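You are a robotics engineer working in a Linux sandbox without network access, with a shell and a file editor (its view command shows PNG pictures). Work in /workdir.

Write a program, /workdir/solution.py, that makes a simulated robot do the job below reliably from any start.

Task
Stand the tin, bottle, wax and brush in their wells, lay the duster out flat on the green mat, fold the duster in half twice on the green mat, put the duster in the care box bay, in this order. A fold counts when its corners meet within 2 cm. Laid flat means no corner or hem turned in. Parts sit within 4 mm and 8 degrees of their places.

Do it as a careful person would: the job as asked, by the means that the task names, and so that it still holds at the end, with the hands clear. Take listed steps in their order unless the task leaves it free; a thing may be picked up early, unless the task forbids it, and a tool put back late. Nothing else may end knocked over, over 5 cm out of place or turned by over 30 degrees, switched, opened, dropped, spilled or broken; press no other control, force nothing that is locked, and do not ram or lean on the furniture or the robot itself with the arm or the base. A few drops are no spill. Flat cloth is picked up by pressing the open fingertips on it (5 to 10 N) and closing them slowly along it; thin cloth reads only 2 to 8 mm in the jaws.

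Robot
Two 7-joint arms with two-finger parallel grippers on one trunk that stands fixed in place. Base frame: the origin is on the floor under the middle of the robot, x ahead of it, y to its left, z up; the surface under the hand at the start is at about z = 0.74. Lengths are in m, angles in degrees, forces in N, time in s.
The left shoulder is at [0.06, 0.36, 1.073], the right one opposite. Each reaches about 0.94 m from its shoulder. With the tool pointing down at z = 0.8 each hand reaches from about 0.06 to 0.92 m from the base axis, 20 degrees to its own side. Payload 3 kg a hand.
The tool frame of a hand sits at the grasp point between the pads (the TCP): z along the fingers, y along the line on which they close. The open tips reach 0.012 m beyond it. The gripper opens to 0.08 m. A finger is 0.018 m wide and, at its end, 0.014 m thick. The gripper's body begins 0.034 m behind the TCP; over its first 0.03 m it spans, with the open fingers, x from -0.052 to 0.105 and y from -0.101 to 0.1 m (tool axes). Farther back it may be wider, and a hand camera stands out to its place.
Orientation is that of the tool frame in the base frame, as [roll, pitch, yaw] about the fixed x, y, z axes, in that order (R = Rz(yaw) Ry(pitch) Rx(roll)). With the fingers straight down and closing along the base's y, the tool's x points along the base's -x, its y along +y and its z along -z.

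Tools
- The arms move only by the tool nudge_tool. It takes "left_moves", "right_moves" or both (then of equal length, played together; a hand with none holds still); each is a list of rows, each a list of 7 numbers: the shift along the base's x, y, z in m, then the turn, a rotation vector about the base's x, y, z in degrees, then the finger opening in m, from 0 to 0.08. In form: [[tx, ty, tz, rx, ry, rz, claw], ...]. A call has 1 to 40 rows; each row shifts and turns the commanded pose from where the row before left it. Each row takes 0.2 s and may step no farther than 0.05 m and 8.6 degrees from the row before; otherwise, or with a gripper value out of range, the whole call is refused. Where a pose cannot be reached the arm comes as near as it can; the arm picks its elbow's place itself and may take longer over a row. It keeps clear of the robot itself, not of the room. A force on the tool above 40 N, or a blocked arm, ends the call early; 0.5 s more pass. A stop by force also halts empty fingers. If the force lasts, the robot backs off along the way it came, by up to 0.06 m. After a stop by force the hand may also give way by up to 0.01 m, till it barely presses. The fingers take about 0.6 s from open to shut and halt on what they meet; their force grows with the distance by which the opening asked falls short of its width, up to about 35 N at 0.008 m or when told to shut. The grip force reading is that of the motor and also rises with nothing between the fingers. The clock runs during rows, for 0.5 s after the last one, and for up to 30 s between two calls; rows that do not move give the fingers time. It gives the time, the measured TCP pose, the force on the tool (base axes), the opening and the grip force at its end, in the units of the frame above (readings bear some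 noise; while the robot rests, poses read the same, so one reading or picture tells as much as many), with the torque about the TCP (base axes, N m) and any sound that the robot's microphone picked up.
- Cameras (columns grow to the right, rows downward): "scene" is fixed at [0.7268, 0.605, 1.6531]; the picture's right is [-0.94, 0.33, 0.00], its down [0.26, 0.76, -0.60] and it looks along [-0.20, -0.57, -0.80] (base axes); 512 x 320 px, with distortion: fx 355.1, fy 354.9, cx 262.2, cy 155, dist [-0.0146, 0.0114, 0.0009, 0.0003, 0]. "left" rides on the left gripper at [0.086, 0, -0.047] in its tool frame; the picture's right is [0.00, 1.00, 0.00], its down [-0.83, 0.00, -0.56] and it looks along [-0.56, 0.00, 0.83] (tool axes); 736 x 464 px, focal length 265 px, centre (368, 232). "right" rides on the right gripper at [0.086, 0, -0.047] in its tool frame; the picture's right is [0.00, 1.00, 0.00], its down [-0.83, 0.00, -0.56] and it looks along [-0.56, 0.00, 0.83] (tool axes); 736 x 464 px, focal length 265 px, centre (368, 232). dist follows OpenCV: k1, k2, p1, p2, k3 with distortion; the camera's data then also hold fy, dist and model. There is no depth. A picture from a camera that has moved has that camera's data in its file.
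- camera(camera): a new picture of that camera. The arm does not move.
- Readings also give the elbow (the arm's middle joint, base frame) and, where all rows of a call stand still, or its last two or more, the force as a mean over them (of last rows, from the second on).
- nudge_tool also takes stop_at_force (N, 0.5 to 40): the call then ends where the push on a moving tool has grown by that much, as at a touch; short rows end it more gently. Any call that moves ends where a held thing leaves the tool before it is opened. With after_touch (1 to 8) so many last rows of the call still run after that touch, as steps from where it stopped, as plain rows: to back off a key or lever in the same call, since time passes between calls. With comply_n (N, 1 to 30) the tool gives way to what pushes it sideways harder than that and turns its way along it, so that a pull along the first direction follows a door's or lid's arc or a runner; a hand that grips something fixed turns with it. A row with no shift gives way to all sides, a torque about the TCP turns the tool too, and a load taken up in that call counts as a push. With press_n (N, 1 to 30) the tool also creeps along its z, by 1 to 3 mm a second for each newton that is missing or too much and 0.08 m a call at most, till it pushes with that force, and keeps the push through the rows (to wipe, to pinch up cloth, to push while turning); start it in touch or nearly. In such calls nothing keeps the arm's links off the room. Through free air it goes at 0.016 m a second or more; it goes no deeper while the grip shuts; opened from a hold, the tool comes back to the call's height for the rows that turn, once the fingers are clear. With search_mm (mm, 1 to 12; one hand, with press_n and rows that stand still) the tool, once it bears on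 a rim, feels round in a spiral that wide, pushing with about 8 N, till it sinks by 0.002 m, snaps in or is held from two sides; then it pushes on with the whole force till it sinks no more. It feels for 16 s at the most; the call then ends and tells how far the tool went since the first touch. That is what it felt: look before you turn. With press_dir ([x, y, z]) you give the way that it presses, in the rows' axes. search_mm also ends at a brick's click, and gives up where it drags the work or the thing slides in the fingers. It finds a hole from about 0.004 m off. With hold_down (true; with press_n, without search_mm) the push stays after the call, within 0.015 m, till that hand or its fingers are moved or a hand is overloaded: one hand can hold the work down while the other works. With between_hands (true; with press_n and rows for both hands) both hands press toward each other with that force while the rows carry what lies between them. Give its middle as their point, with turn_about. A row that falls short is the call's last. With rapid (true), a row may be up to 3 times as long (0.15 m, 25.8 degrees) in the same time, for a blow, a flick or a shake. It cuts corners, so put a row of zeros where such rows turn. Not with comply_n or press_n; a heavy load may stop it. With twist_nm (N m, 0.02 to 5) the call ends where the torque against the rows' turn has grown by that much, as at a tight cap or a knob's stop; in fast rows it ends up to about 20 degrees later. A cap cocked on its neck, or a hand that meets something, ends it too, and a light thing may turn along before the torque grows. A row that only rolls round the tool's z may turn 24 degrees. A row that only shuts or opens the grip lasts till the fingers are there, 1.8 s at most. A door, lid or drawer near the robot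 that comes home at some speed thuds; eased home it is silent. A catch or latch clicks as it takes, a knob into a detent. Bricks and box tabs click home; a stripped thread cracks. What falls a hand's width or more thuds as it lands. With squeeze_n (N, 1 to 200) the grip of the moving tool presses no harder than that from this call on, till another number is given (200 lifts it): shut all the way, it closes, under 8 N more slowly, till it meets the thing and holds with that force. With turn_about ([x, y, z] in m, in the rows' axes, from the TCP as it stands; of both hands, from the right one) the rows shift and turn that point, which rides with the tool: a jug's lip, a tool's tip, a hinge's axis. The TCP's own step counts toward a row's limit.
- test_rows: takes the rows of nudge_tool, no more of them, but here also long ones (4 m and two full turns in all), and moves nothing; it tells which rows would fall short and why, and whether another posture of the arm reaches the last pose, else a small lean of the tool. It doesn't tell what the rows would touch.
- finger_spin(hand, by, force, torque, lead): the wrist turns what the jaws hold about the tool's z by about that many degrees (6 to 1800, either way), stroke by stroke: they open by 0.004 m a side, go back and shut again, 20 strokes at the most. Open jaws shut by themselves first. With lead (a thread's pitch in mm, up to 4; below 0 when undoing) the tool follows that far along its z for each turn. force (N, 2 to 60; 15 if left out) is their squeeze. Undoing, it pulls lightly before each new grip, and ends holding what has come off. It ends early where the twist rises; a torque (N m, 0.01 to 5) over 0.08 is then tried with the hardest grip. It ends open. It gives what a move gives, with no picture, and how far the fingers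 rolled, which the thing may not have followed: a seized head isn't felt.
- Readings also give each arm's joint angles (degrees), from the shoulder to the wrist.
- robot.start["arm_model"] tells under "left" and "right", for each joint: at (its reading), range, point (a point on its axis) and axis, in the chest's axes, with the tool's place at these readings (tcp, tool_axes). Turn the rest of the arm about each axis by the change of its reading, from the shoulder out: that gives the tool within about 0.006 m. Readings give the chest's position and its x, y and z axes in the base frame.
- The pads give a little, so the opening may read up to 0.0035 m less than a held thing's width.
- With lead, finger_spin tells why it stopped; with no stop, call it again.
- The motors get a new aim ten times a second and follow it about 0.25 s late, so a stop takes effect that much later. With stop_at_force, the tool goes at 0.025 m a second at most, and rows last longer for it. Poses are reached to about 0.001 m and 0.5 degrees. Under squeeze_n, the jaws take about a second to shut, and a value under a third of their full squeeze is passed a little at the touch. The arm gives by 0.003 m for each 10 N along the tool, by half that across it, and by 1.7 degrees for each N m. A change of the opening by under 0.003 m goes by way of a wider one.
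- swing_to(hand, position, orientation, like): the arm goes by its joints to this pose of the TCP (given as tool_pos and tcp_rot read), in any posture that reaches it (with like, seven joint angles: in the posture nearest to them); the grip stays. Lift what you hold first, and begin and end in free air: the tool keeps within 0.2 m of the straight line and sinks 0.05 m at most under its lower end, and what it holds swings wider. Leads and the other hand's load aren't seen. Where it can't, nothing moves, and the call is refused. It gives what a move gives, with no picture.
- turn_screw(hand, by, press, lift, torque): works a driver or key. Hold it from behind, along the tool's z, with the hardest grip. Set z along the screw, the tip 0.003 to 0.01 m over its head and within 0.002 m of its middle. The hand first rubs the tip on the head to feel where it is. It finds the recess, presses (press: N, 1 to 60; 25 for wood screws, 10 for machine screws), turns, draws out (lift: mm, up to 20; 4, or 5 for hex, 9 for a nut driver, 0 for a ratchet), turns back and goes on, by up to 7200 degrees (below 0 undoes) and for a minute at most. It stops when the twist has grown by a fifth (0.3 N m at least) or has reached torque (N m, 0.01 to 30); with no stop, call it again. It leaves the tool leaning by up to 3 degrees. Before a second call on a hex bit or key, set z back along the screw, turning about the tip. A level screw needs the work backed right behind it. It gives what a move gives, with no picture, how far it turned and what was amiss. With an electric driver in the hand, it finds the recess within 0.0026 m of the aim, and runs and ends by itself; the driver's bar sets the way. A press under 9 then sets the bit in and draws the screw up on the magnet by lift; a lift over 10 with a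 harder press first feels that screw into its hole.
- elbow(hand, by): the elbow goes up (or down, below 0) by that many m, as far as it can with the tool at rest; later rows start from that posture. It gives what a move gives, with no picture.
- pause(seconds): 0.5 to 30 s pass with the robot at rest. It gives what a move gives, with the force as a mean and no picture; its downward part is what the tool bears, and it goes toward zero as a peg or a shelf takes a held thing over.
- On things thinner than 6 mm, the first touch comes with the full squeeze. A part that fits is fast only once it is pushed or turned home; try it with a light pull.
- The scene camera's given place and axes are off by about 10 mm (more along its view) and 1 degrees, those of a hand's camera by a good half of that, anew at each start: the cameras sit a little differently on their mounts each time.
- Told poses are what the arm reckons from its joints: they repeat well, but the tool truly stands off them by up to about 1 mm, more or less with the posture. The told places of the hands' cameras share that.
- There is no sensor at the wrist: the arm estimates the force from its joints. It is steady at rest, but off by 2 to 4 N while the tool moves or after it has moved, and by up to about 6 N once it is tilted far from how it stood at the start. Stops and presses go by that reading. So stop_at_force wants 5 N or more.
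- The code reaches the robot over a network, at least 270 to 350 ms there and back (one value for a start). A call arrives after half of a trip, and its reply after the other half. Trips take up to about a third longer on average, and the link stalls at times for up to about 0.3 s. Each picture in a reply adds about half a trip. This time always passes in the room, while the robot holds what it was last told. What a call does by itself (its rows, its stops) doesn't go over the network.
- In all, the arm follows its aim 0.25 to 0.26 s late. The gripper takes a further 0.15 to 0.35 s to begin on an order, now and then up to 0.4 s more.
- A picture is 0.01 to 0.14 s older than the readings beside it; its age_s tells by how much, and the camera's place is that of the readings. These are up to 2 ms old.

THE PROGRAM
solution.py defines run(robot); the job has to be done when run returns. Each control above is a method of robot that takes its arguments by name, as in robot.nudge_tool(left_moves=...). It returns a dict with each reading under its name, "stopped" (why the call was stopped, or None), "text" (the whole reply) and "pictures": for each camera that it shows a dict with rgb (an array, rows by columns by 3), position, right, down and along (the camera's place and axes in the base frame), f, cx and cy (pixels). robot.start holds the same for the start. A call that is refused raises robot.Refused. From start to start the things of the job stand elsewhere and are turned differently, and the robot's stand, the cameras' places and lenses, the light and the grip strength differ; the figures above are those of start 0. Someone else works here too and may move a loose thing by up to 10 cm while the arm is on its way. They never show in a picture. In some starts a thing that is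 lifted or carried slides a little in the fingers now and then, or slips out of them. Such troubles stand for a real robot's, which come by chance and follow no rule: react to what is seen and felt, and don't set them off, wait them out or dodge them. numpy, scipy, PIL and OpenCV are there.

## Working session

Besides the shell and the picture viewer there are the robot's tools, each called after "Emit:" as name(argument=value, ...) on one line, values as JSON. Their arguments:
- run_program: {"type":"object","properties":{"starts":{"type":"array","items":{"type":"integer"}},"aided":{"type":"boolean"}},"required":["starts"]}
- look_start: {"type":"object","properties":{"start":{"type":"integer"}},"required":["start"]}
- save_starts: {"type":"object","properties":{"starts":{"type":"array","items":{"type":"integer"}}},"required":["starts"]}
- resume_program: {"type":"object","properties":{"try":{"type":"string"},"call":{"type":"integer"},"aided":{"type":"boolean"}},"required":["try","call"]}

Start 0 reads:
t: 0.0
left_tool_pos: [0.457, 0.255, 0.9927]
left_tcp_rot: [-180.0, 0.0, 180.0]
left_ft_force: [0.0, 0.0, 0.0]
left_wrist_torque: [0.0, 0.0, 0.0]
left_width: 0.0802
left_grip_force: 0.0
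left_joint angles: [8.5, -17.5, 6.5, 150.0, 2.6, 47.4, 12.9]
left_elbow: [0.0421, 0.353, 1.3991]
right_tool_pos: [0.6179, -0.171, 1.0717]
right_tcp_rot: [-180.0, 0.2, -179.9]
right_ft_force: [0.0, 0.0, 0.0]
right_wrist_torque: [0.0, 0.0, 0.0]
right_width: 0.0802
right_grip_force: 0.0
right_joint angles: [13.7, 7.0, 5.2, 109.7, -0.7, 63.2, 19.1]
right_elbow: [0.175, -0.3241, 1.3769]
chest position: [-0.0001, 0.0, 1.073]
chest axes: [[1.0, 0.0, 0.0], [0.0, 1.0, 0.0], [0.0, 0.0, 1.0]]
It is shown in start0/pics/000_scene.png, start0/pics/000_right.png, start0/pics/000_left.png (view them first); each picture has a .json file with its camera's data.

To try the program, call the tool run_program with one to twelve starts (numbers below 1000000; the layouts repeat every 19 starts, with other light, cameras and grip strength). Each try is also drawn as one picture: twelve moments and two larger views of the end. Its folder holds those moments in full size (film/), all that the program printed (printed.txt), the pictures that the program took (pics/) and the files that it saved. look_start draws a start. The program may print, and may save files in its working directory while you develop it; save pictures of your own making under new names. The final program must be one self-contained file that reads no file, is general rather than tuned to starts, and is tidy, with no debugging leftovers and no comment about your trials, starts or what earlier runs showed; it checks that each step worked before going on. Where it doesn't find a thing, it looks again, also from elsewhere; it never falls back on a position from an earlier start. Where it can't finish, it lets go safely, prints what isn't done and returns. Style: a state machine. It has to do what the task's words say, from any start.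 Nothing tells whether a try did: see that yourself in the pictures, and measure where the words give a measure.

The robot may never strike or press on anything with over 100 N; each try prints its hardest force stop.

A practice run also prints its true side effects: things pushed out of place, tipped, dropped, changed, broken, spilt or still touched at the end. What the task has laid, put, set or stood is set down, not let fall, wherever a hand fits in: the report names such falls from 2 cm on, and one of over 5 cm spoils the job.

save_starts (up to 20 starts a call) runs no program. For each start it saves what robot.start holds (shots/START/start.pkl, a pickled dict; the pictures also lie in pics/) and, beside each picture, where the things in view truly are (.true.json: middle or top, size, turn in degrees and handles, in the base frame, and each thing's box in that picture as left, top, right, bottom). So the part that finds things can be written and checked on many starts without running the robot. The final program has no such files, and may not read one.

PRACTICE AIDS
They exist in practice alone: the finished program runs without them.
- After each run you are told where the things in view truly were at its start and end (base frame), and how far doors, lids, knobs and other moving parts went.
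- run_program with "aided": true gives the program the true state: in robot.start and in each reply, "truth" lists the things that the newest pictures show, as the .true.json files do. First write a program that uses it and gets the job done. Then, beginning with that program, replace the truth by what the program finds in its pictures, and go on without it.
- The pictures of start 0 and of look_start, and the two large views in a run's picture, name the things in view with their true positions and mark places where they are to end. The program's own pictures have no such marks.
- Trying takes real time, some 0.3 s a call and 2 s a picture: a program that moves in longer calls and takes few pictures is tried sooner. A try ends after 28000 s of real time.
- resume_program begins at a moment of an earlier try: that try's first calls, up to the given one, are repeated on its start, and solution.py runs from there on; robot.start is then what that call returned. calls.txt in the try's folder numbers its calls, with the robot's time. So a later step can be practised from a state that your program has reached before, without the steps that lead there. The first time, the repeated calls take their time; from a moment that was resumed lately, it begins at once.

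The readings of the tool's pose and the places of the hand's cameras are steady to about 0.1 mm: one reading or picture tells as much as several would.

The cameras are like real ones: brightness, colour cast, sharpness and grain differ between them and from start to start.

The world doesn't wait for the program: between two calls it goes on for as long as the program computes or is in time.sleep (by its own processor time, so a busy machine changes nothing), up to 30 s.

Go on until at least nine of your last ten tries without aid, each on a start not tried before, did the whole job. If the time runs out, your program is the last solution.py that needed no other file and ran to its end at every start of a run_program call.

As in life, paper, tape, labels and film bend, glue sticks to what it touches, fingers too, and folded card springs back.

```bash
cd /workdir; ls -laR . | head -50; nproc; free -g; python3 -c "import sys, numpy, scipy, cv2, PIL; print(sys.version, numpy.__version__, scipy.__version__, cv2.__version__, PIL.__version__)"; pip list 2>/dev/null
```

```text
.:
total 16
drwxr-xr-x  4 agent agent 4096 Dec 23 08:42 .
drwxr-xr-x 22 root  root  4096 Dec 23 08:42 ..
drwxr-xr-x  2 agent agent 4096 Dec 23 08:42 pics
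drwxr-xr-x  3 agent agent 4096 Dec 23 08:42 start0

./pics:
total 8
drwxr-xr-x 2 agent agent 4096 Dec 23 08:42 .
drwxr-xr-x 4 agent agent 4096 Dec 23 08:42 ..

./start0:
total 12
drwxr-xr-x 3 agent agent 4096 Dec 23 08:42 .
drwxr-xr-x 4 agent agent 4096 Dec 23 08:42 ..
drwxr-xr-x 2 agent agent 4096 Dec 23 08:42 pics

./start0/pics:
total 1128
drwxr-xr-x 2 agent agent   4096 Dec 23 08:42 .
drwxr-xr-x 3 agent agent   4096 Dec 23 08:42 ..
-rw-r--r-- 1 agent agent    196 Jan  1  1970 000_left.json
-rw-r--r-- 1 agent agent 394767 Jan  1  1970 000_left.png
-rw-r--r-- 1 agent agent    195 Jan  1  1970 000_right.json
-rw-r--r-- 1 agent agent 460725 Jan  1  1970 000_right.png
-rw-r--r-- 1 agent agent    274 Jan  1  1970 000_scene.json
-rw-r--r-- 1 agent agent 271422 Jan  1  1970 000_scene.png
2
               total        used        free      shared  buff/cache   available
Mem:               3           0           3           0           0           3
Swap:              0           0           0
3.13.15 (main, Aug  5 2026, 12:25:43) [GCC 15.3.0] 2.3.5 1.16.1 4.12.0 12.3.0
```

View /workdir/start0/pics/000_scene.png

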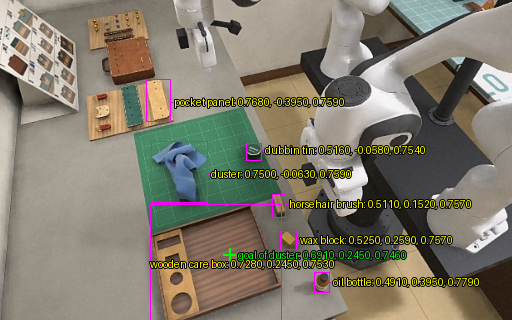

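View /workdir/start0/pics/000_right.png

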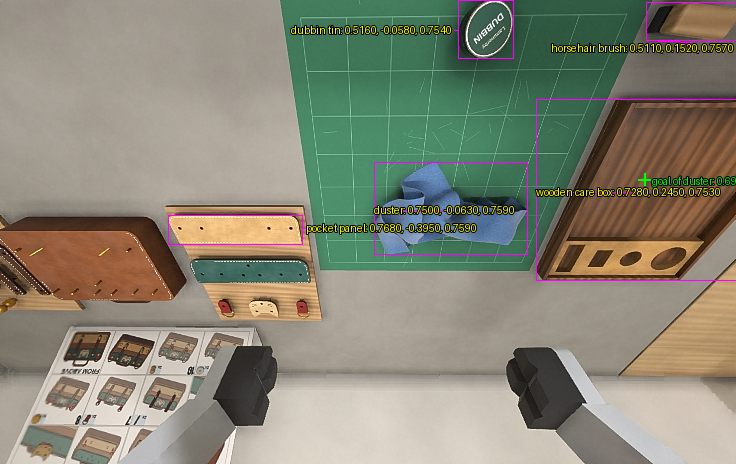

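View /workdir/start0/pics/000_left.png

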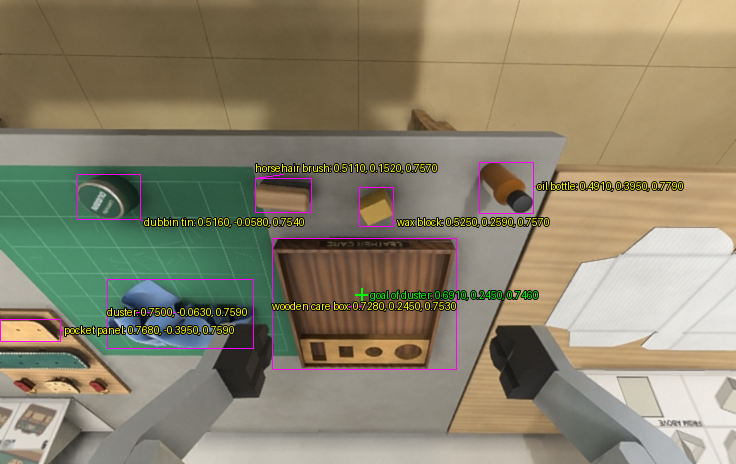

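Emit:
save_starts(starts=[0,1,2,3,4,5,6,7,8,9,10,11,12,13,14,15,16,17,18])

```text
shots/0: start.pkl, pics/000_scene.true.json, pics/000_right.true.json, pics/000_left.true.json
shots/1: start.pkl, pics/000_scene.true.json, pics/000_right.true.json, pics/000_left.true.json
shots/2: start.pkl, pics/000_scene.true.json, pics/000_right.true.json, pics/000_left.true.json
shots/3: start.pkl, pics/000_scene.true.json, pics/000_right.true.json, pics/000_left.true.json
shots/4: start.pkl, pics/000_scene.true.json, pics/000_right.true.json, pics/000_left.true.json
shots/5: start.pkl, pics/000_scene.true.json, pics/000_right.true.json, pics/000_left.true.json
shots/6: start.pkl, pics/000_scene.true.json, pics/000_right.true.json, pics/000_left.true.json
shots/7: start.pkl, pics/000_scene.true.json, pics/000_right.true.json, pics/000_left.true.json
shots/8: start.pkl, pics/000_scene.true.json, pics/000_right.true.json, pics/000_left.true.json
shots/9: start.pkl, pics/000_scene.true.json, pics/000_right.true.json, pics/000_left.true.json
shots/10: start.pkl, pics/000_scene.true.json, pics/000_right.true.json, pics/000_left.true.json
shots/11: start.pkl, pics/000_scene.true.json, pics/000_right.true.json, pics/000_left.true.json
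shots/12: start.pkl, pics/000_scene.true.json, pics/000_right.true.json, pics/000_left.true.json
shots/13: start.pkl, pics/000_scene.true.json, pics/000_right.true.json, pics/000_left.true.json
shots/14: start.pkl, pics/000_scene.true.json, pics/000_right.true.json, pics/000_left.true.json
shots/15: start.pkl, pics/000_scene.true.json, pics/000_right.true.json, pics/000_left.true.json
shots/16: start.pkl, pics/000_scene.true.json, pics/000_right.true.json, pics/000_left.true.json
shots/17: start.pkl, pics/000_scene.true.json, pics/000_right.true.json, pics/000_left.true.json
shots/18: start.pkl, pics/000_scene.true.json, pics/000_right.true.json, pics/000_left.true.json
```

```bash
cd /workdir; cat start0/pics/*.json; echo; ls -R shots | head -30
```

```text
{"position": [0.3699, 0.2553, 1.0395], "right": [-0.0011, 1.0, -0.001], "down": [0.8269, 0.0015, 0.5624], "along": [0.5624, -0.0002, -0.8269], "f": 264.8, "cx": 368.0, "cy": 232.0, "age_s": 0.054}{"position": [0.5317, -0.172, 1.1191], "right": [-0.0028, 1.0, -0.0002], "down": [0.825, 0.0023, 0.5651], "along": [0.5651, 0.0014, -0.8251], "f": 264.8, "cx": 368.0, "cy": 232.0, "age_s": 0.026}{"position": [0.7268, 0.605, 1.6531], "right": [-0.9448, 0.3276, 0.0], "down": [0.2621, 0.756, -0.5998], "along": [-0.1965, -0.5667, -0.8002], "f": 355.1, "cx": 262.2, "cy": 155.0, "fy": 354.9, "dist": [-0.0146, 0.0114, 0.0009, 0.0003, 0], "model": "radial", "age_s": 0.075}
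shots:
0
1
10
11
12
13
14
15
16
17
18
2
3
4
5
6
7
8
9

shots/0:
pics
start.pkl

shots/0/pics:
000_left.json
000_left.png
000_left.true.json
000_right.json
```

```bash
cd /workdir; cat shots/0/pics/000_scene.true.json; echo; cat shots/0/pics/000_left.true.json; echo; python3 -c "
import pickle
s=pickle.load(open('shots/0/start.pkl','rb'))
for k,v in s.items():
    if k=='pictures':
        for c,p in v.items(): print(c,{a:(b if a!='rgb' else b.shape) for a,b in p.items()})
    else: print(k,repr(v))
"
```

```text
{"time_s": 0.0, "things": [{"name": "dubbin tin", "centre": [0.516, -0.058, 0.754], "size": [0.048, 0.048, 0.028], "yaw": -47.0, "tilt": 0, "foot_top_z": [0.74, 0.768], "box": [246, 143, 261, 160]}, {"name": "oil bottle", "centre": [0.491, 0.395, 0.779], "size": [0.03, 0.03, 0.078], "yaw": 116.0, "tilt": 0, "foot_top_z": [0.74, 0.818], "box": [314, 272, 329, 292]}, {"name": "wax block", "centre": [0.525, 0.259, 0.757], "size": [0.024, 0.034, 0.034], "yaw": 28.0, "tilt": 0, "foot_top_z": [0.74, 0.774], "box": [280, 231, 296, 249]}, {"name": "horsehair brush", "centre": [0.511, 0.152, 0.757], "size": [0.024, 0.058, 0.034], "yaw": -6.0, "tilt": 0, "foot_top_z": [0.74, 0.774], "box": [272, 194, 285, 217]}, {"name": "duster", "centre": [0.75, -0.063, 0.759], "corners": [[0.829, -0.152, 0.743], [0.77, 0.038, 0.757], [0.72, 0.035, 0.741], [0.721, -0.16, 0.762]], "top_z": 0.795, "own_corners": [[0.72, 0.035, 0.741], [0.735, -0.064, 0.741], [0.814, -0.114, 0.755], [0.663, -0.088, 0.741]], "lies_open": 0.23, "box": [151, 141, 207, 202]}, {"name": "green mat", "top": [0.678, -0.08, 0.74], "size": [0.39, 0.39], "yaw": -90.0}, {"name": "care box bay", "top": [0.691, 0.245, 0.746], "size": [0.224, 0.196], "yaw": -90.0}, {"name": "wooden care box", "centre": [0.728, 0.245, 0.753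], "size": [0.24, 0.286, 0.026], "yaw": -90.0, "tilt": 0, "foot_top_z": [0.74, 0.766], "box": [150, 204, 281, 321]}, {"name": "pocket panel", "centre": [0.768, -0.395, 0.759], "size": [0.204, 0.054, 0.004], "yaw": -90.0, "tilt": 0, "foot_top_z": [0.757, 0.761], "box": [146, 79, 170, 121]}]}
{"time_s": 0.0, "things": [{"name": "dubbin tin", "centre": [0.516, -0.058, 0.754], "size": [0.048, 0.048, 0.028], "yaw": -47.0, "tilt": 0, "foot_top_z": [0.74, 0.768], "box": [77, 174, 140, 219]}, {"name": "oil bottle", "centre": [0.491, 0.395, 0.779], "size": [0.03, 0.03, 0.078], "yaw": 116.0, "tilt": 0, "foot_top_z": [0.74, 0.818], "box": [479, 162, 533, 213]}, {"name": "wax block", "centre": [0.525, 0.259, 0.757], "size": [0.024, 0.034, 0.034], "yaw": 28.0, "tilt": 0, "foot_top_z": [0.74, 0.774], "box": [359, 187, 393, 226]}, {"name": "horsehair brush", "centre": [0.511, 0.152, 0.757], "size": [0.024, 0.058, 0.034], "yaw": -6.0, "tilt": 0, "foot_top_z": [0.74, 0.774], "box": [255, 178, 311, 212]}, {"name": "duster", "centre": [0.75, -0.063, 0.759], "corners": [[0.829, -0.152, 0.743], [0.77, 0.038, 0.757], [0.72, 0.035, 0.741], [0.721, -0.16, 0.762]], "top_z": 0.795, "own_corners": [[0.72, 0.035, 0.741], [0.735, -0.064, 0.741], [0.814, -0.114, 0.755], [0.663, -0.088, 0.741]], "lies_open": 0.23, "box": [107, 279, 253, 348]}, {"name": "green mat", "top": [0.678, -0.08, 0.74], "size": [0.39, 0.39], "yaw": -90.0}, {"name": "care box bay", "top": [0.691, 0.245, 0.746], "size": [0.224, 0.196], "yaw": -90.0}, {"name": "wooden care box", "centre": [0.728, 0.245, 0.753], "size": [0.24, 0.286, 0.026], "yaw": -90.0, "tilt": 0, "foot_top_z": [0.74, 0.766], "box": [272, 238, 456, 369]}, {"name": "pocket panel", "centre": [0.768, -0.395, 0.759], "size": [0.204, 0.054, 0.004], "yaw": -90.0, "tilt":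 0, "foot_top_z": [0.757, 0.761], "box": [0, 319, 60, 341]}]}
stopped None
text 't: 0.0\nleft_tool_pos: [0.457, 0.255, 0.9927]\nleft_tcp_rot: [-180.0, 0.0, 180.0]\nleft_ft_force: [0.0, 0.0, 0.0]\nleft_wrist_torque: [0.0, 0.0, 0.0]\nleft_width: 0.0802\nleft_grip_force: 0.0\nleft_joint angles: [8.5, -17.5, 6.5, 150.0, 2.6, 47.4, 12.9]\nleft_elbow: [0.0421, 0.353, 1.3991]\nright_tool_pos: [0.6179, -0.171, 1.0717]\nright_tcp_rot: [-180.0, 0.2, -179.9]\nright_ft_force: [0.0, 0.0, 0.0]\nright_wrist_torque: [0.0, 0.0, 0.0]\nright_width: 0.0802\nright_grip_force: 0.0\nright_joint angles: [13.7, 7.0, 5.2, 109.7, -0.7, 63.2, 19.1]\nright_elbow: [0.175, -0.3241, 1.3769]\nchest position: [-0.0001, 0.0, 1.073]\nchest axes: [[1.0, 0.0, 0.0], [0.0, 1.0, 0.0], [0.0, 0.0, 1.0]]'
t 0.0
left_tool_pos [0.457, 0.255, 0.9927]
left_tcp_rot [-180.0, 0.0, 180.0]
left_ft_force [0.0, 0.0, 0.0]
left_wrist_torque [0.0, 0.0, 0.0]
left_width 0.0802
left_grip_force 0.0
left_joint angles [8.5, -17.5, 6.5, 150.0, 2.6, 47.4, 12.9]
left_elbow [0.0421, 0.353, 1.3991]
right_tool_pos [0.6179, -0.171, 1.0717]
right_tcp_rot [-180.0, 0.2, -179.9]
right_ft_force [0.0, 0.0, 0.0]
right_wrist_torque [0.0, 0.0, 0.0]
right_width 0.0802
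right_grip_force 0.0
right_joint angles [13.7, 7.0, 5.2, 109.7, -0.7, 63.2, 19.1]
right_elbow [0.175, -0.3241, 1.3769]
chest position [-0.0001, 0.0, 1.073]
chest axes [[1.0, 0.0, 0.0], [0.0, 1.0, 0.0], [0.0, 0.0, 1.0]]
scene {'position': array([0.7268, 0.605 , 1.6531]), 'right': array([-0.9448,  0.3276,  0.    ]), 'down': array([ 0.2621,  0.756 , -0.5998]), 'along': array([-0.1965, -0.5667, -0.8002]), 'f': 355.1, 'cx': 262.2, 'cy': 155.0, 'fy': 354.9, 'dist': array([-0.0146,  0.0114,  0.0009,  0.0003,  0.    ]), 'model': 'radial', 'age_s': 0.075, 'rgb': (320, 512, 3)}
right {'position': array([ 0.5317, -0.172 ,  1.1191]), 'right': array([-2.8e-03,  1.0e+00, -2.0e-04]), 'down': array([0.825 , 0.0023, 0.5651]), 'along': array([ 0.5651,  0.0014, -0.8251]), 'f': 264.8, 'cx': 368.0, 'cy': 232.0, 'age_s': 0.026, 'rgb': (464, 736, 3)}
left {'position': array([0.3699, 0.2553, 1.0395]), 'right': array([-0.0011,  1.    , -0.001 ]), 'down': array([0.8269, 0.0015, 0.5624]), 'along': array([ 5.624e-01, -2.000e-04, -8.269e-01]), 'f': 264.8, 'cx': 368.0, 'cy': 232.0, 'age_s': 0.054, 'rgb': (464, 736, 3)}
arm_model {'left': {'at': [8.45, -17.49, 6.46, 150.03, 2.64, 47.38, 12.86], 'range': [[-164.0, 164.0], [-99.0, 99.0], [-164.0, 164.0], [6.0, 174.0], [-164.0, 164.0], [-33.0, 179.0], [-209.0, 119.0]], 'point': [[0.06, 0.36, 0.0], [0.06, 0.36, 0.0], [-0.0339, 0.374, 0.3014], [0.0421, 0.3533, 0.326], [0.3712, 0.2744, 0.1267], [0.3712, 0.2744, 0.1267], [0.457, 0.2549, 0.0197]], 'axis': [[0.0, 0.0, -1.0], [0.147, 0.9891, 0.0], [0.2972, -0.0442, -0.9538], [0.2522, 0.9671, 0.0338], [-0.7175, 0.1635, 0.6771], [0.222, 0.975, -0.0001], [0.0, 0.0001, 1.0]], 'slides': [False, False, False, False, False, False, False], 'tcp': [0.457, 0.2549, -0.0803], 'tool_axes': [[-1.0, -0.0005, 0.0], [-0.0005, 1.0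, -0.0001], [0.0, -0.0001, -1.0]]}, 'right': {'at': [13.73, 6.96, 5.2, 109.72, -0.73, 63.16, 19.09], 'range': [[-164.0, 164.0], [-99.0, 99.0], [-164.0, 164.0], [6.0, 174.0], [-164.0, 164.0], [-33.0, 179.0], [-209.0, 119.0]], 'point': [[0.06, -0.36, 0.0], [0.06, -0.36, 0.0], [0.0972, -0.3509, 0.3137], [0.1747, -0.3243, 0.3037], [0.534, -0.2001, 0.2052], [0.534, -0.2001, 0.2052], [0.6175, -0.1711, 0.0985]], 'axis': [[0.0, 0.0, 1.0], [-0.2374, 0.9714, 0.0], [0.1178, 0.0288, 0.9926], [-0.3238, 0.9461, 0.011], [0.844, 0.2941, -0.4486], [-0.3292, 0.9443, -0.0003], [0.0031, 0.0007, -1.0]], 'slides': [False, False, False, False, False, False, False], 'tcp': [0.6178, -0.171, -0.0015], 'tool_axes': [[-1.0, -0.0024, -0.0031], [-0.0024, 1.0, 0.0007], [0.0031, 0.0007, -1.0]]}}
```

```bash
cd /workdir; mkdir -p v; python3 -c "
import cv2,numpy as np
ims=[cv2.imread(f'shots/{i}/pics/000_scene.png') for i in range(19)]
print([i.shape for i in ims])
ims.append(np.zeros_like(ims[0]))
for k in range(2):
    sub=ims[k*12:k*12+12]
    while len(sub)<12: sub.append(np.zeros_like(ims[0]))
    cv2.imwrite(f'v/scenes{k}.png',np.vstack([np.hstack(sub[r*3:r*3+3]) for r in range(4)]))
"
```

```text
[(320, 512, 3), (320, 512, 3), (320, 512, 3), (320, 512, 3), (320, 512, 3), (320, 512, 3), (320, 512, 3), (320, 512, 3), (320, 512, 3), (320, 512, 3), (320, 512, 3), (320, 512, 3), (320, 512, 3), (320, 512, 3), (320, 512, 3), (320, 512, 3), (320, 512, 3), (320, 512, 3), (320, 512, 3)]
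```

View /workdir/v/scenes0.png

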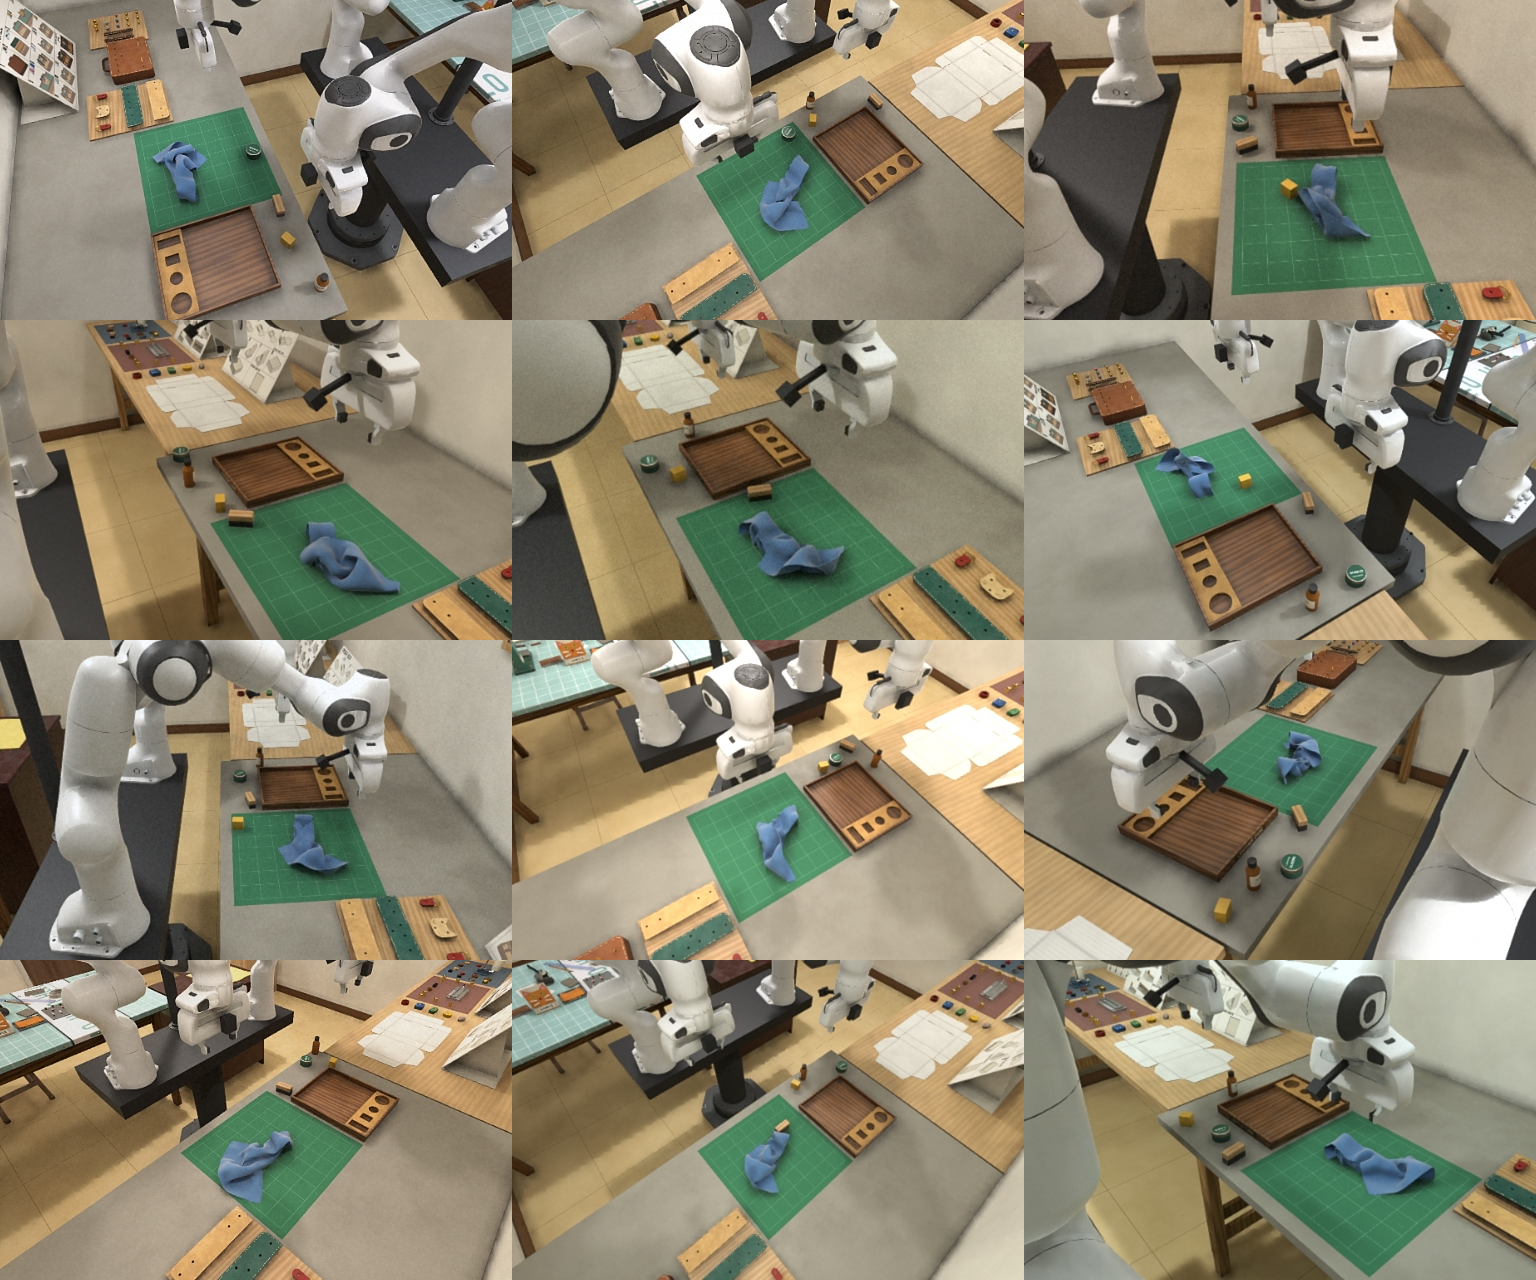

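View /workdir/v/scenes1.png

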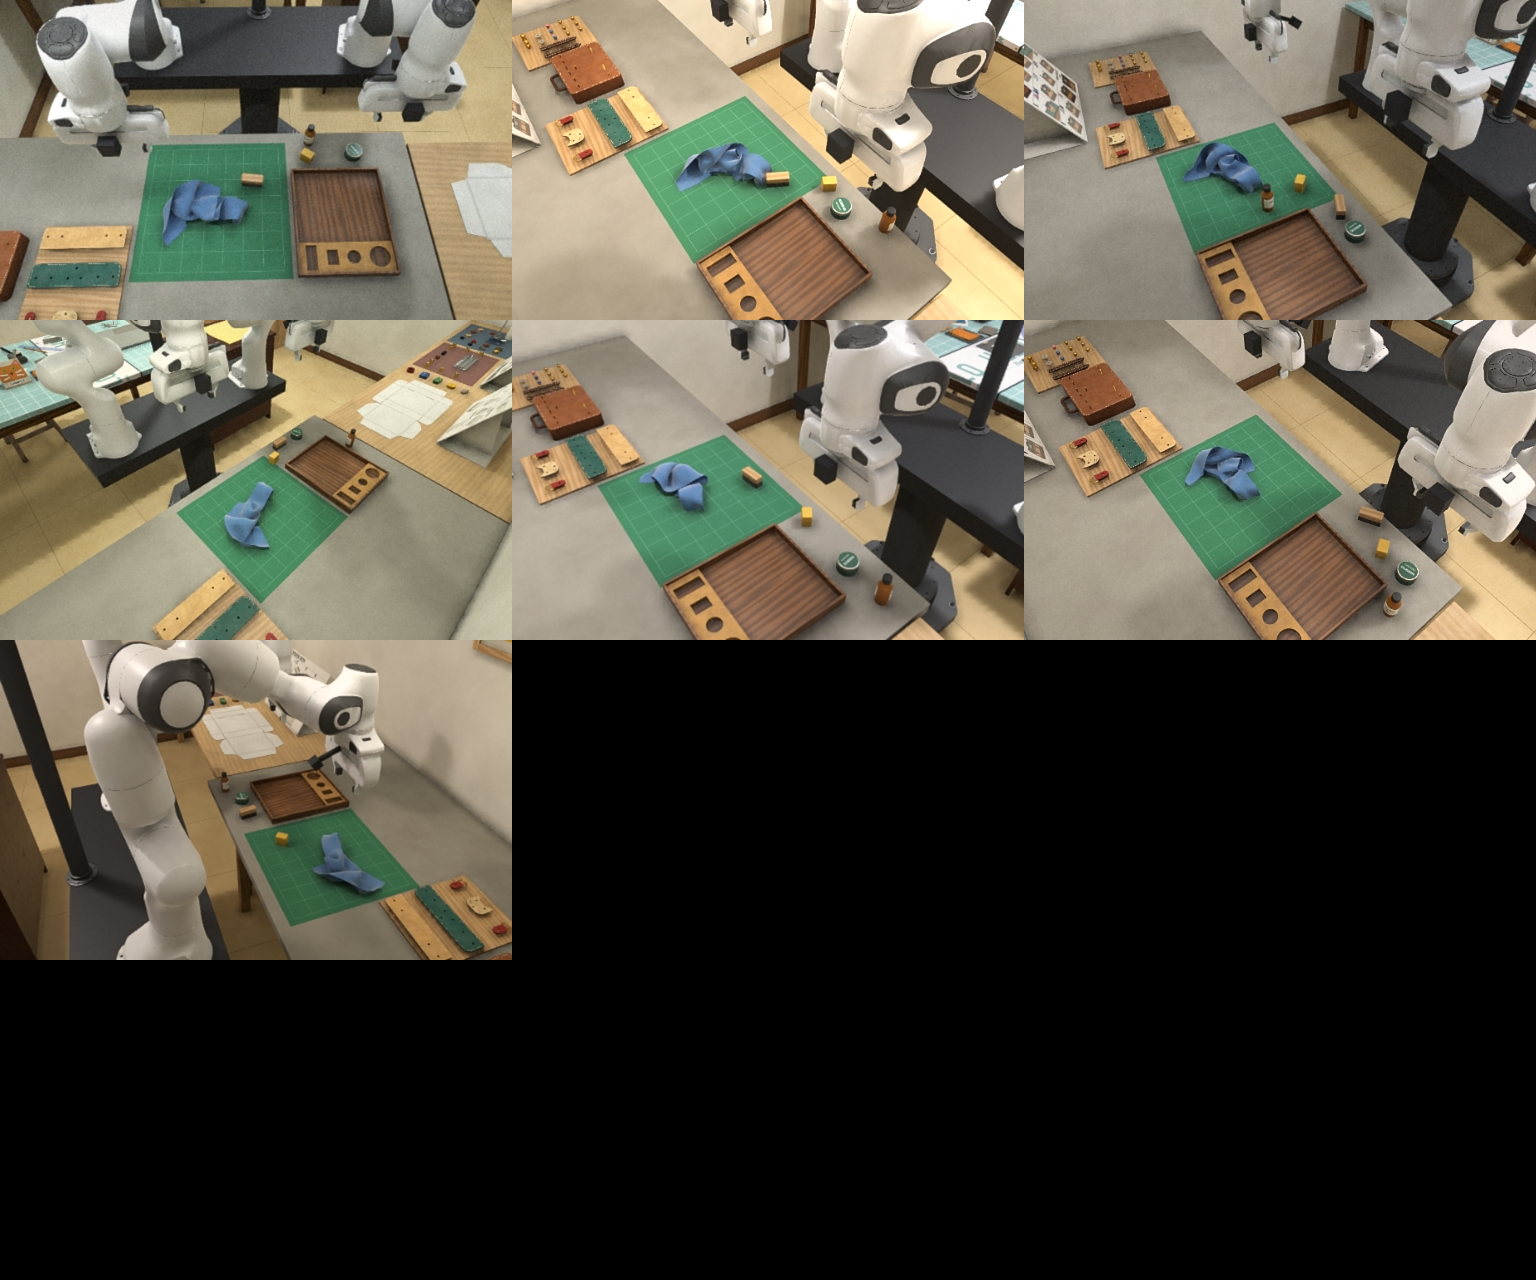

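```bash
cd /workdir; python3 -c "
import json,pickle,numpy as np
for i in range(19):
    T={}
    for c in ['scene','left','right']:
        for t in json.load(open(f'shots/{i}/pics/000_{c}.true.json'))['things']: T[t['name']]=t
    s=pickle.load(open(f'shots/{i}/start.pkl','rb'))
    print(i,s['left_tool_pos'],s['right_tool_pos'],s['chest position'],np.round(s['pictures']['scene']['position'],2))
    for n,t in T.items():
        if n=='duster':
            oc=np.array(t['own_corners'])
            print('   ',n,t['centre'],t['top_z'],t['lies_open'],t['own_corners'])
        elif n!='pocket panel': print('   ',n,t.get('centre',t.get('top')),t['size'],t['yaw'],t.get('tilt',''))
" > v/layouts.txt; head -72 v/layouts.txt
```

```text
0 [0.457, 0.255, 0.9927] [0.6179, -0.171, 1.0717] [-0.0001, 0.0, 1.073] [0.73 0.6  1.65]
    dubbin tin [0.516, -0.058, 0.754] [0.048, 0.048, 0.028] -47.0 0
    oil bottle [0.491, 0.395, 0.779] [0.03, 0.03, 0.078] 116.0 0
    wax block [0.525, 0.259, 0.757] [0.024, 0.034, 0.034] 28.0 0
    horsehair brush [0.511, 0.152, 0.757] [0.024, 0.058, 0.034] -6.0 0
    duster [0.75, -0.063, 0.759] 0.795 0.23 [[0.72, 0.035, 0.741], [0.735, -0.064, 0.741], [0.814, -0.114, 0.755], [0.663, -0.088, 0.741]]
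    green mat [0.678, -0.08, 0.74] [0.39, 0.39] -90.0 
    care box bay [0.691, 0.245, 0.746] [0.224, 0.196] -90.0 
    wooden care box [0.728, 0.245, 0.753] [0.24, 0.286, 0.026] -90.0 0
1 [0.4557, 0.2803, 0.9851] [0.6047, -0.2307, 1.0827] [-0.0001, 0.0001, 1.0729] [ 0.92 -0.35  1.66]
    dubbin tin [0.475, 0.015, 0.754] [0.048, 0.048, 0.028] 110.0 0
    oil bottle [0.415, 0.154, 0.779] [0.03, 0.03, 0.078] 110.0 0
    wax block [0.477, 0.118, 0.757] [0.024, 0.034, 0.034] 51.0 0
    horsehair brush [0.538, 0.363, 0.757] [0.024, 0.058, 0.034] -93.0 0
    duster [0.644, -0.105, 0.757] 0.79 0.28 [[0.561, -0.01, 0.742], [0.638, -0.084, 0.741], [0.776, -0.12, 0.741], [0.579, -0.137, 0.741]]
    green mat [0.628, -0.13, 0.74] [0.39, 0.39] -90.0 
    care box bay [0.641, 0.195, 0.746] [0.224, 0.196] -90.0 
    wooden care box [0.678, 0.195, 0.753] [0.24, 0.286, 0.026] -90.0 0Traceback (most recent call last):
  File "<string>", line 13, in <module>
    elif n!='pocket panel': print('   ',n,t.get('centre',t.get('top')),t['size'],t['yaw'],t.get('tilt',''))
                                                                       ~^^^^^^^^
KeyError: 'size'
```

```bash
cd /workdir; python3 -c "
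import json,pickle,numpy as np
names=set()
for i in range(19):
    T={}
    for c in ['scene','left','right']:
        for t in json.load(open(f'shots/{i}/pics/000_{c}.true.json'))['things']: T[t['name']]=t
    s=pickle.load(open(f'shots/{i}/start.pkl','rb'))
    names|=set(T)
    g=lambda n:(T[n].get('centre',T[n].get('top'))[:2],T[n].get('yaw')) if n in T else None
    print(i,'L',np.round(s['left_tool_pos'],2),'R',np.round(s['right_tool_pos'],2),'mat',g('green mat'),'box',g('wooden care box'),T['green mat']['top'][2])
    print('     ',[g(n) for n in ['dubbin tin','oil bottle','wax block','horsehair brush']])
    print('     ',T['duster']['lies_open'],T['duster']['own_corners'])
print(names)
"
cat shots/2/pics/000_left.true.json
```

```text
0 L [0.46 0.26 0.99] R [ 0.62 -0.17  1.07] mat ([0.678, -0.08], -90.0) box ([0.728, 0.245], -90.0) 0.74
      [([0.516, -0.058], -47.0), ([0.491, 0.395], 116.0), ([0.525, 0.259], 28.0), ([0.511, 0.152], -6.0)]
      0.23 [[0.72, 0.035, 0.741], [0.735, -0.064, 0.741], [0.814, -0.114, 0.755], [0.663, -0.088, 0.741]]
1 L [0.46 0.28 0.99] R [ 0.6  -0.23  1.08] mat ([0.628, -0.13], -90.0) box ([0.678, 0.195], -90.0) 0.74
      [([0.475, 0.015], 110.0), ([0.415, 0.154], 110.0), ([0.477, 0.118], 51.0), ([0.538, 0.363], -93.0)]
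      0.28 [[0.561, -0.01, 0.742], [0.638, -0.084, 0.741], [0.776, -0.12, 0.741], [0.579, -0.137, 0.741]]
2 L [0.48 0.18 1.03] R [ 0.6  -0.3   1.06] mat ([0.578, -0.23], -90.0) box ([0.628, 0.095], -90.0) 0.74
      [([0.391, 0.13], 131.0), ([0.426, 0.237], -109.0), ([0.51, -0.164], -140.0), ([0.411, 0.017], 117.0)]
      0.19 [[0.581, -0.094, 0.741], [0.581, -0.187, 0.741], [0.673, -0.309, 0.747], [0.543, -0.158, 0.75]]
3 L [0.61 0.25 1.04] R [ 0.64 -0.27  1.05] mat ([0.628, -0.23], -90.0) box ([0.678, 0.095], -90.0) 0.74
      [([0.465, 0.283], -109.0), ([0.442, 0.139], 144.0), ([0.477, 0.006], 159.0), ([0.498, -0.071], -122.0)]
      0.2 [[0.615, -0.166, 0.741], [0.624, -0.263, 0.741], [0.706, -0.378, 0.741], [0.566, -0.225, 0.741]]
4 L [0.6  0.33 0.99] R [ 0.62 -0.14  1.08] mat ([0.578, -0.08], -90.0) box ([0.628, 0.245], -90.0) 0.74
      [([0.39, 0.327], -102.0), ([0.54, 0.419], -92.0), ([0.44, 0.245], 98.0), ([0.589, 0.079], -108.0)]
      0.22 [[0.49, -0.003, 0.741], [0.542, -0.099, 0.741], [0.671, -0.155, 0.748], [0.484, -0.101, 0.741]]
5 L [0.47 0.25 1.01] R [ 0.55 -0.17  1.04] mat ([0.678, -0.13], -90.0) box ([0.728, 0.195], -90.0) 0.74
      [([0.53, 0.37], -20.0), ([0.655, 0.374], 52.0), ([0.611, -0.05], -94.0), ([0.499, 0.119], 158.0)]
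      0.19 [[0.71, -0.056, 0.744], [0.734, -0.153, 0.741], [0.825, -0.261, 0.741], [0.676, -0.123, 0.77]]
6 L [0.5  0.21 1.02] R [ 0.66 -0.17  0.98] mat ([0.528, -0.13], -90.0) box ([0.578, 0.195], -90.0) 0.74
      [([0.369, 0.273], 39.0), ([0.447, 0.363], -109.0), ([0.354, -0.01], 84.0), ([0.398, 0.114], -167.0)]
      0.26 [[0.522, -0.017, 0.741], [0.542, -0.124, 0.741], [0.656, -0.204, 0.755], [0.465, -0.116, 0.741]]
7 L [0.62 0.24 1.01] R [ 0.61 -0.22  0.98] mat ([0.678, -0.23], -90.0) box ([0.728, 0.095], -90.0) 0.74
      [([0.538, 0.155], -83.0), ([0.626, 0.274], -161.0), ([0.545, 0.091], -13.0), ([0.506, 0.237], 115.0)]
      0.22 [[0.635, -0.095, 0.744], [0.692, -0.233, 0.741], [0.85, -0.225, 0.741], [0.631, -0.231, 0.754]]
8 L [0.53 0.29 0.98] R [ 0.5  -0.18  1.08] mat ([0.578, -0.18], -90.0) box ([0.628, 0.145], -90.0) 0.74
      [([0.371, 0.16], -75.0), ([0.418, 0.233], -56.0), ([0.428, 0.323], 18.0), ([0.427, 0.025], 47.0)]
      0.17 [[0.525, -0.079, 0.741], [0.509, -0.202, 0.741], [0.632, -0.244, 0.743], [0.49, -0.17, 0.755]]
9 L [0.58 0.24 1.05] R [ 0.5  -0.29  1.04] mat ([0.678, -0.28], -90.0) box ([0.728, 0.045], -90.0) 0.74
      [([0.49, 0.147], -65.0), ([0.472, 0.238], -149.0), ([0.578, 0.203], 14.0), ([0.536, -0.051], -78.0)]
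      0.33 [[0.683, -0.201, 0.745], [0.684, -0.308, 0.741], [0.772, -0.44, 0.741], [0.565, -0.34, 0.741]]
10 L [0.61 0.11 1.04] R [ 0.48 -0.32  1.08] mat ([0.728, -0.28], -90.0) box ([0.778, 0.045], -90.0) 0.74
      [([0.609, 0.21], 82.0), ([0.536, 0.047], -109.0), ([0.552, -0.011], 105.0), ([0.666, -0.189], 180.0)]
      0.24 [[0.653, -0.223, 0.744], [0.713, -0.289, 0.741], [0.836, -0.356, 0.746], [0.659, -0.288, 0.741]]
11 L [0.52 0.2  1.05] R [ 0.58 -0.23  0.99] mat ([0.678, -0.18], -90.0) box ([0.728, 0.145], -90.0) 0.74
      [([0.524, 0.153], 169.0), ([0.675, 0.319], 73.0), ([0.489, 0.269], 35.0), ([0.498, 0.059], -84.0)]
      0.24 [[0.664, -0.093, 0.741], [0.699, -0.185, 0.741], [0.818, -0.221, 0.745], [0.644, -0.239, 0.741]]
12 L [0.53 0.3  0.99] R [ 0.62 -0.29  1.01] mat ([0.628, -0.13], -90.0) box ([0.678, 0.195], -90.0) 0.74
      [([0.479, 0.256], -147.0), ([0.433, 0.134], 16.0), ([0.491, 0.123], 145.0), ([0.565, -0.031], -8.0)]
      0.22 [[0.632, -0.042, 0.741], [0.654, -0.131, 0.741], [0.739, -0.243, 0.747], [0.575, -0.117, 0.741]]
13 L [0.51 0.18 1.07] R [ 0.46 -0.24  1.07] mat ([0.578, -0.18], -90.0) box ([0.628, 0.145], -90.0) 0.74
      [([0.427, 0.103], -108.0), ([0.375, 0.197], -99.0), ([0.405, 0.034], 57.0), ([0.498, -0.052], 58.0)]
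      0.19 [[0.487, -0.091, 0.742], [0.57, -0.141, 0.741], [0.708, -0.174, 0.741], [0.502, -0.177, 0.754]]
14 L [0.56 0.26 1.09] R [ 0.57 -0.29  1.01] mat ([0.728, -0.13], -90.0) box ([0.778, 0.195], -90.0) 0.74
      [([0.573, 0.184], -171.0), ([0.716, 0.011], -123.0), ([0.608, -0.015], 136.0), ([0.562, 0.104], 153.0)]
      0.18 [[0.695, -0.063, 0.741], [0.755, -0.146, 0.741], [0.881, -0.18, 0.748], [0.701, -0.137, 0.741]]
15 L [0.48 0.21 1.08] R [ 0.47 -0.23  1.09] mat ([0.678, -0.18], -90.0) box ([0.728, 0.145], -90.0) 0.74
      [([0.496, 0.192], 23.0), ([0.675, 0.307], -80.0), ([0.533, 0.022], -173.0), ([0.49, 0.097], 180.0)]
      0.25 [[0.592, -0.102, 0.741], [0.637, -0.202, 0.741], [0.78, -0.248, 0.754], [0.589, -0.199, 0.741]]
16 L [0.56 0.14 0.98] R [ 0.5  -0.22  1.06] mat ([0.678, -0.23], -90.0) box ([0.728, 0.095], -90.0) 0.74
      [([0.524, 0.155], -172.0), ([0.522, 0.254], -57.0), ([0.509, -0.002], 143.0), ([0.535, -0.196], 7.0)]
      0.19 [[0.69, -0.174, 0.742], [0.703, -0.276, 0.741], [0.78, -0.371, 0.741], [0.642, -0.239, 0.764]]
17 L [0.55 0.33 1.04] R [ 0.55 -0.15  1.06] mat ([0.678, -0.13], -90.0) box ([0.728, 0.195], -90.0) 0.74
      [([0.528, 0.32], 103.0), ([0.617, 0.354], 83.0), ([0.529, 0.245], 122.0), ([0.485, 0.165], -151.0)]
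      0.19 [[0.655, -0.062, 0.746], [0.669, -0.184, 0.741], [0.786, -0.202, 0.747], [0.617, -0.143, 0.741]]
18 L [0.52 0.21 1.05] R [ 0.54 -0.23  1.05] mat ([0.528, -0.18], -90.0) box ([0.578, 0.145], -90.0) 0.74
      [([0.381, 0.186], -91.0), ([0.344, 0.274], 67.0), ([0.43, -0.072], 48.0), ([0.374, 0.097], 97.0)]
      0.27 [[0.548, -0.11, 0.741], [0.565, -0.207, 0.741], [0.641, -0.331, 0.741], [0.472, -0.206, 0.741]]
{'order box right lid wing', 'order box lid', 'duster', 'dubbin tin', 'order box lid flap', 'pocket panel', 'flap panel', 'oil bottle', 'wax block', 'ring tab', 'care box bay', 'green mat', 'order box left lid wing', 'wooden care box', 'horsehair brush', 'panel rest', 'cat badge'}
{"time_s": 0.0, "things": [{"name": "dubbin tin", "centre": [0.391, 0.13, 0.754], "size": [0.048, 0.048, 0.028], "yaw": 131.0, "tilt": 0, "foot_top_z": [0.74, 0.768], "box": [305, 19, 356, 80]}, {"name": "oil bottle", "centre": [0.426, 0.237, 0.779], "size": [0.03, 0.03, 0.078], "yaw": -109.0, "tilt": 0, "foot_top_z": [0.74, 0.818], "box": [418, 76, 459, 115]}, {"name": "wax block", "centre": [0.51, -0.164, 0.757], "size": [0.024, 0.034, 0.034], "yaw": -140.0, "tilt": 0, "foot_top_z": [0.74, 0.774], "box": [71, 145, 123, 184]}, {"name": "horsehair brush", "centre": [0.411, 0.017, 0.757], "size": [0.024, 0.058, 0.034], "yaw": 117.0, "tilt": 0, "foot_top_z": [0.74, 0.774], "box": [186, 36, 254, 107]}, {"name": "duster", "centre": [0.588, -0.202, 0.761], "corners": [[0.673, -0.309, 0.747], [0.587, -0.089, 0.767], [0.528, -0.178, 0.759], [0.583, -0.307, 0.771]], "top_z": 0.81, "own_corners": [[0.581, -0.094, 0.741], [0.581, -0.187, 0.741], [0.673, -0.309, 0.747], [0.543, -0.158, 0.75]], "lies_open": 0.19, "box": [0, 179, 185, 259]}, {"name": "green mat", "top": [0.578, -0.23, 0.74],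 "size": [0.39, 0.39], "yaw": -90.0}, {"name": "care box bay", "top": [0.591, 0.095, 0.746], "size": [0.224, 0.196], "yaw": -90.0}, {"name": "wooden care box", "centre": [0.628, 0.095, 0.753], "size": [0.24, 0.286, 0.026], "yaw": -90.0, "tilt": 0, "foot_top_z": [0.74, 0.766], "box": [202, 142, 409, 314]}, {"name": "pocket panel", "centre": [0.668, -0.545, 0.759], "size": [0.204, 0.054, 0.004], "yaw": -90.0, "tilt": 0, "foot_top_z": [0.757, 0.761]}, {"name": "order box lid flap", "centre": [0.598, 0.437, 0.741], "handles": [[0.598, 0.421, 0.741]], "moves": "turns", "axis": [-1.0, 0.0, 0.0], "pivot": [0.598, 0.46, 0.741], "now": 0.0, "shut_open": [90.0, 0.0], "box": [517, 172, 592, 268]}, {"name": "flap panel", "centre": [0.758, -0.545, 0.759], "size": [0.21, 0.056, 0.004], "yaw": -90.0, "tilt": 0, "foot_top_z": [0.757, 0.761], "box": [0, 289, 27, 312]}, {"name": "ring tab", "centre": [0.863, -0.467, 0.759], "size": [0.027, 0.052, 0.004], "yaw": -90.0, "tilt": 0, "foot_top_z": [0.757, 0.761], "box": [28, 328, 53, 345]}, {"name": "panel rest", "centre": [0.773, -0.545, 0.748], "size": [0.22, 0.28, 0.017], "yaw": -90.0, "tilt": 0, "foot_top_z": [0.74, 0.757], "box": [0, 262, 80, 347]}]}
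```

```bash
cd /workdir; python3 -c "
import cv2,numpy as np
ids=[3,7,9,10,12,13]
ims=[cv2.imread(f'shots/{i}/pics/000_{c}.png') for i in ids[:3] for c in ['left','right']]
cv2.imwrite(f'v/h.png',np.vstack([np.hstack(ims[r*2:r*2+2]) for r in range(3)]))
"
```

```text
(no output)
```

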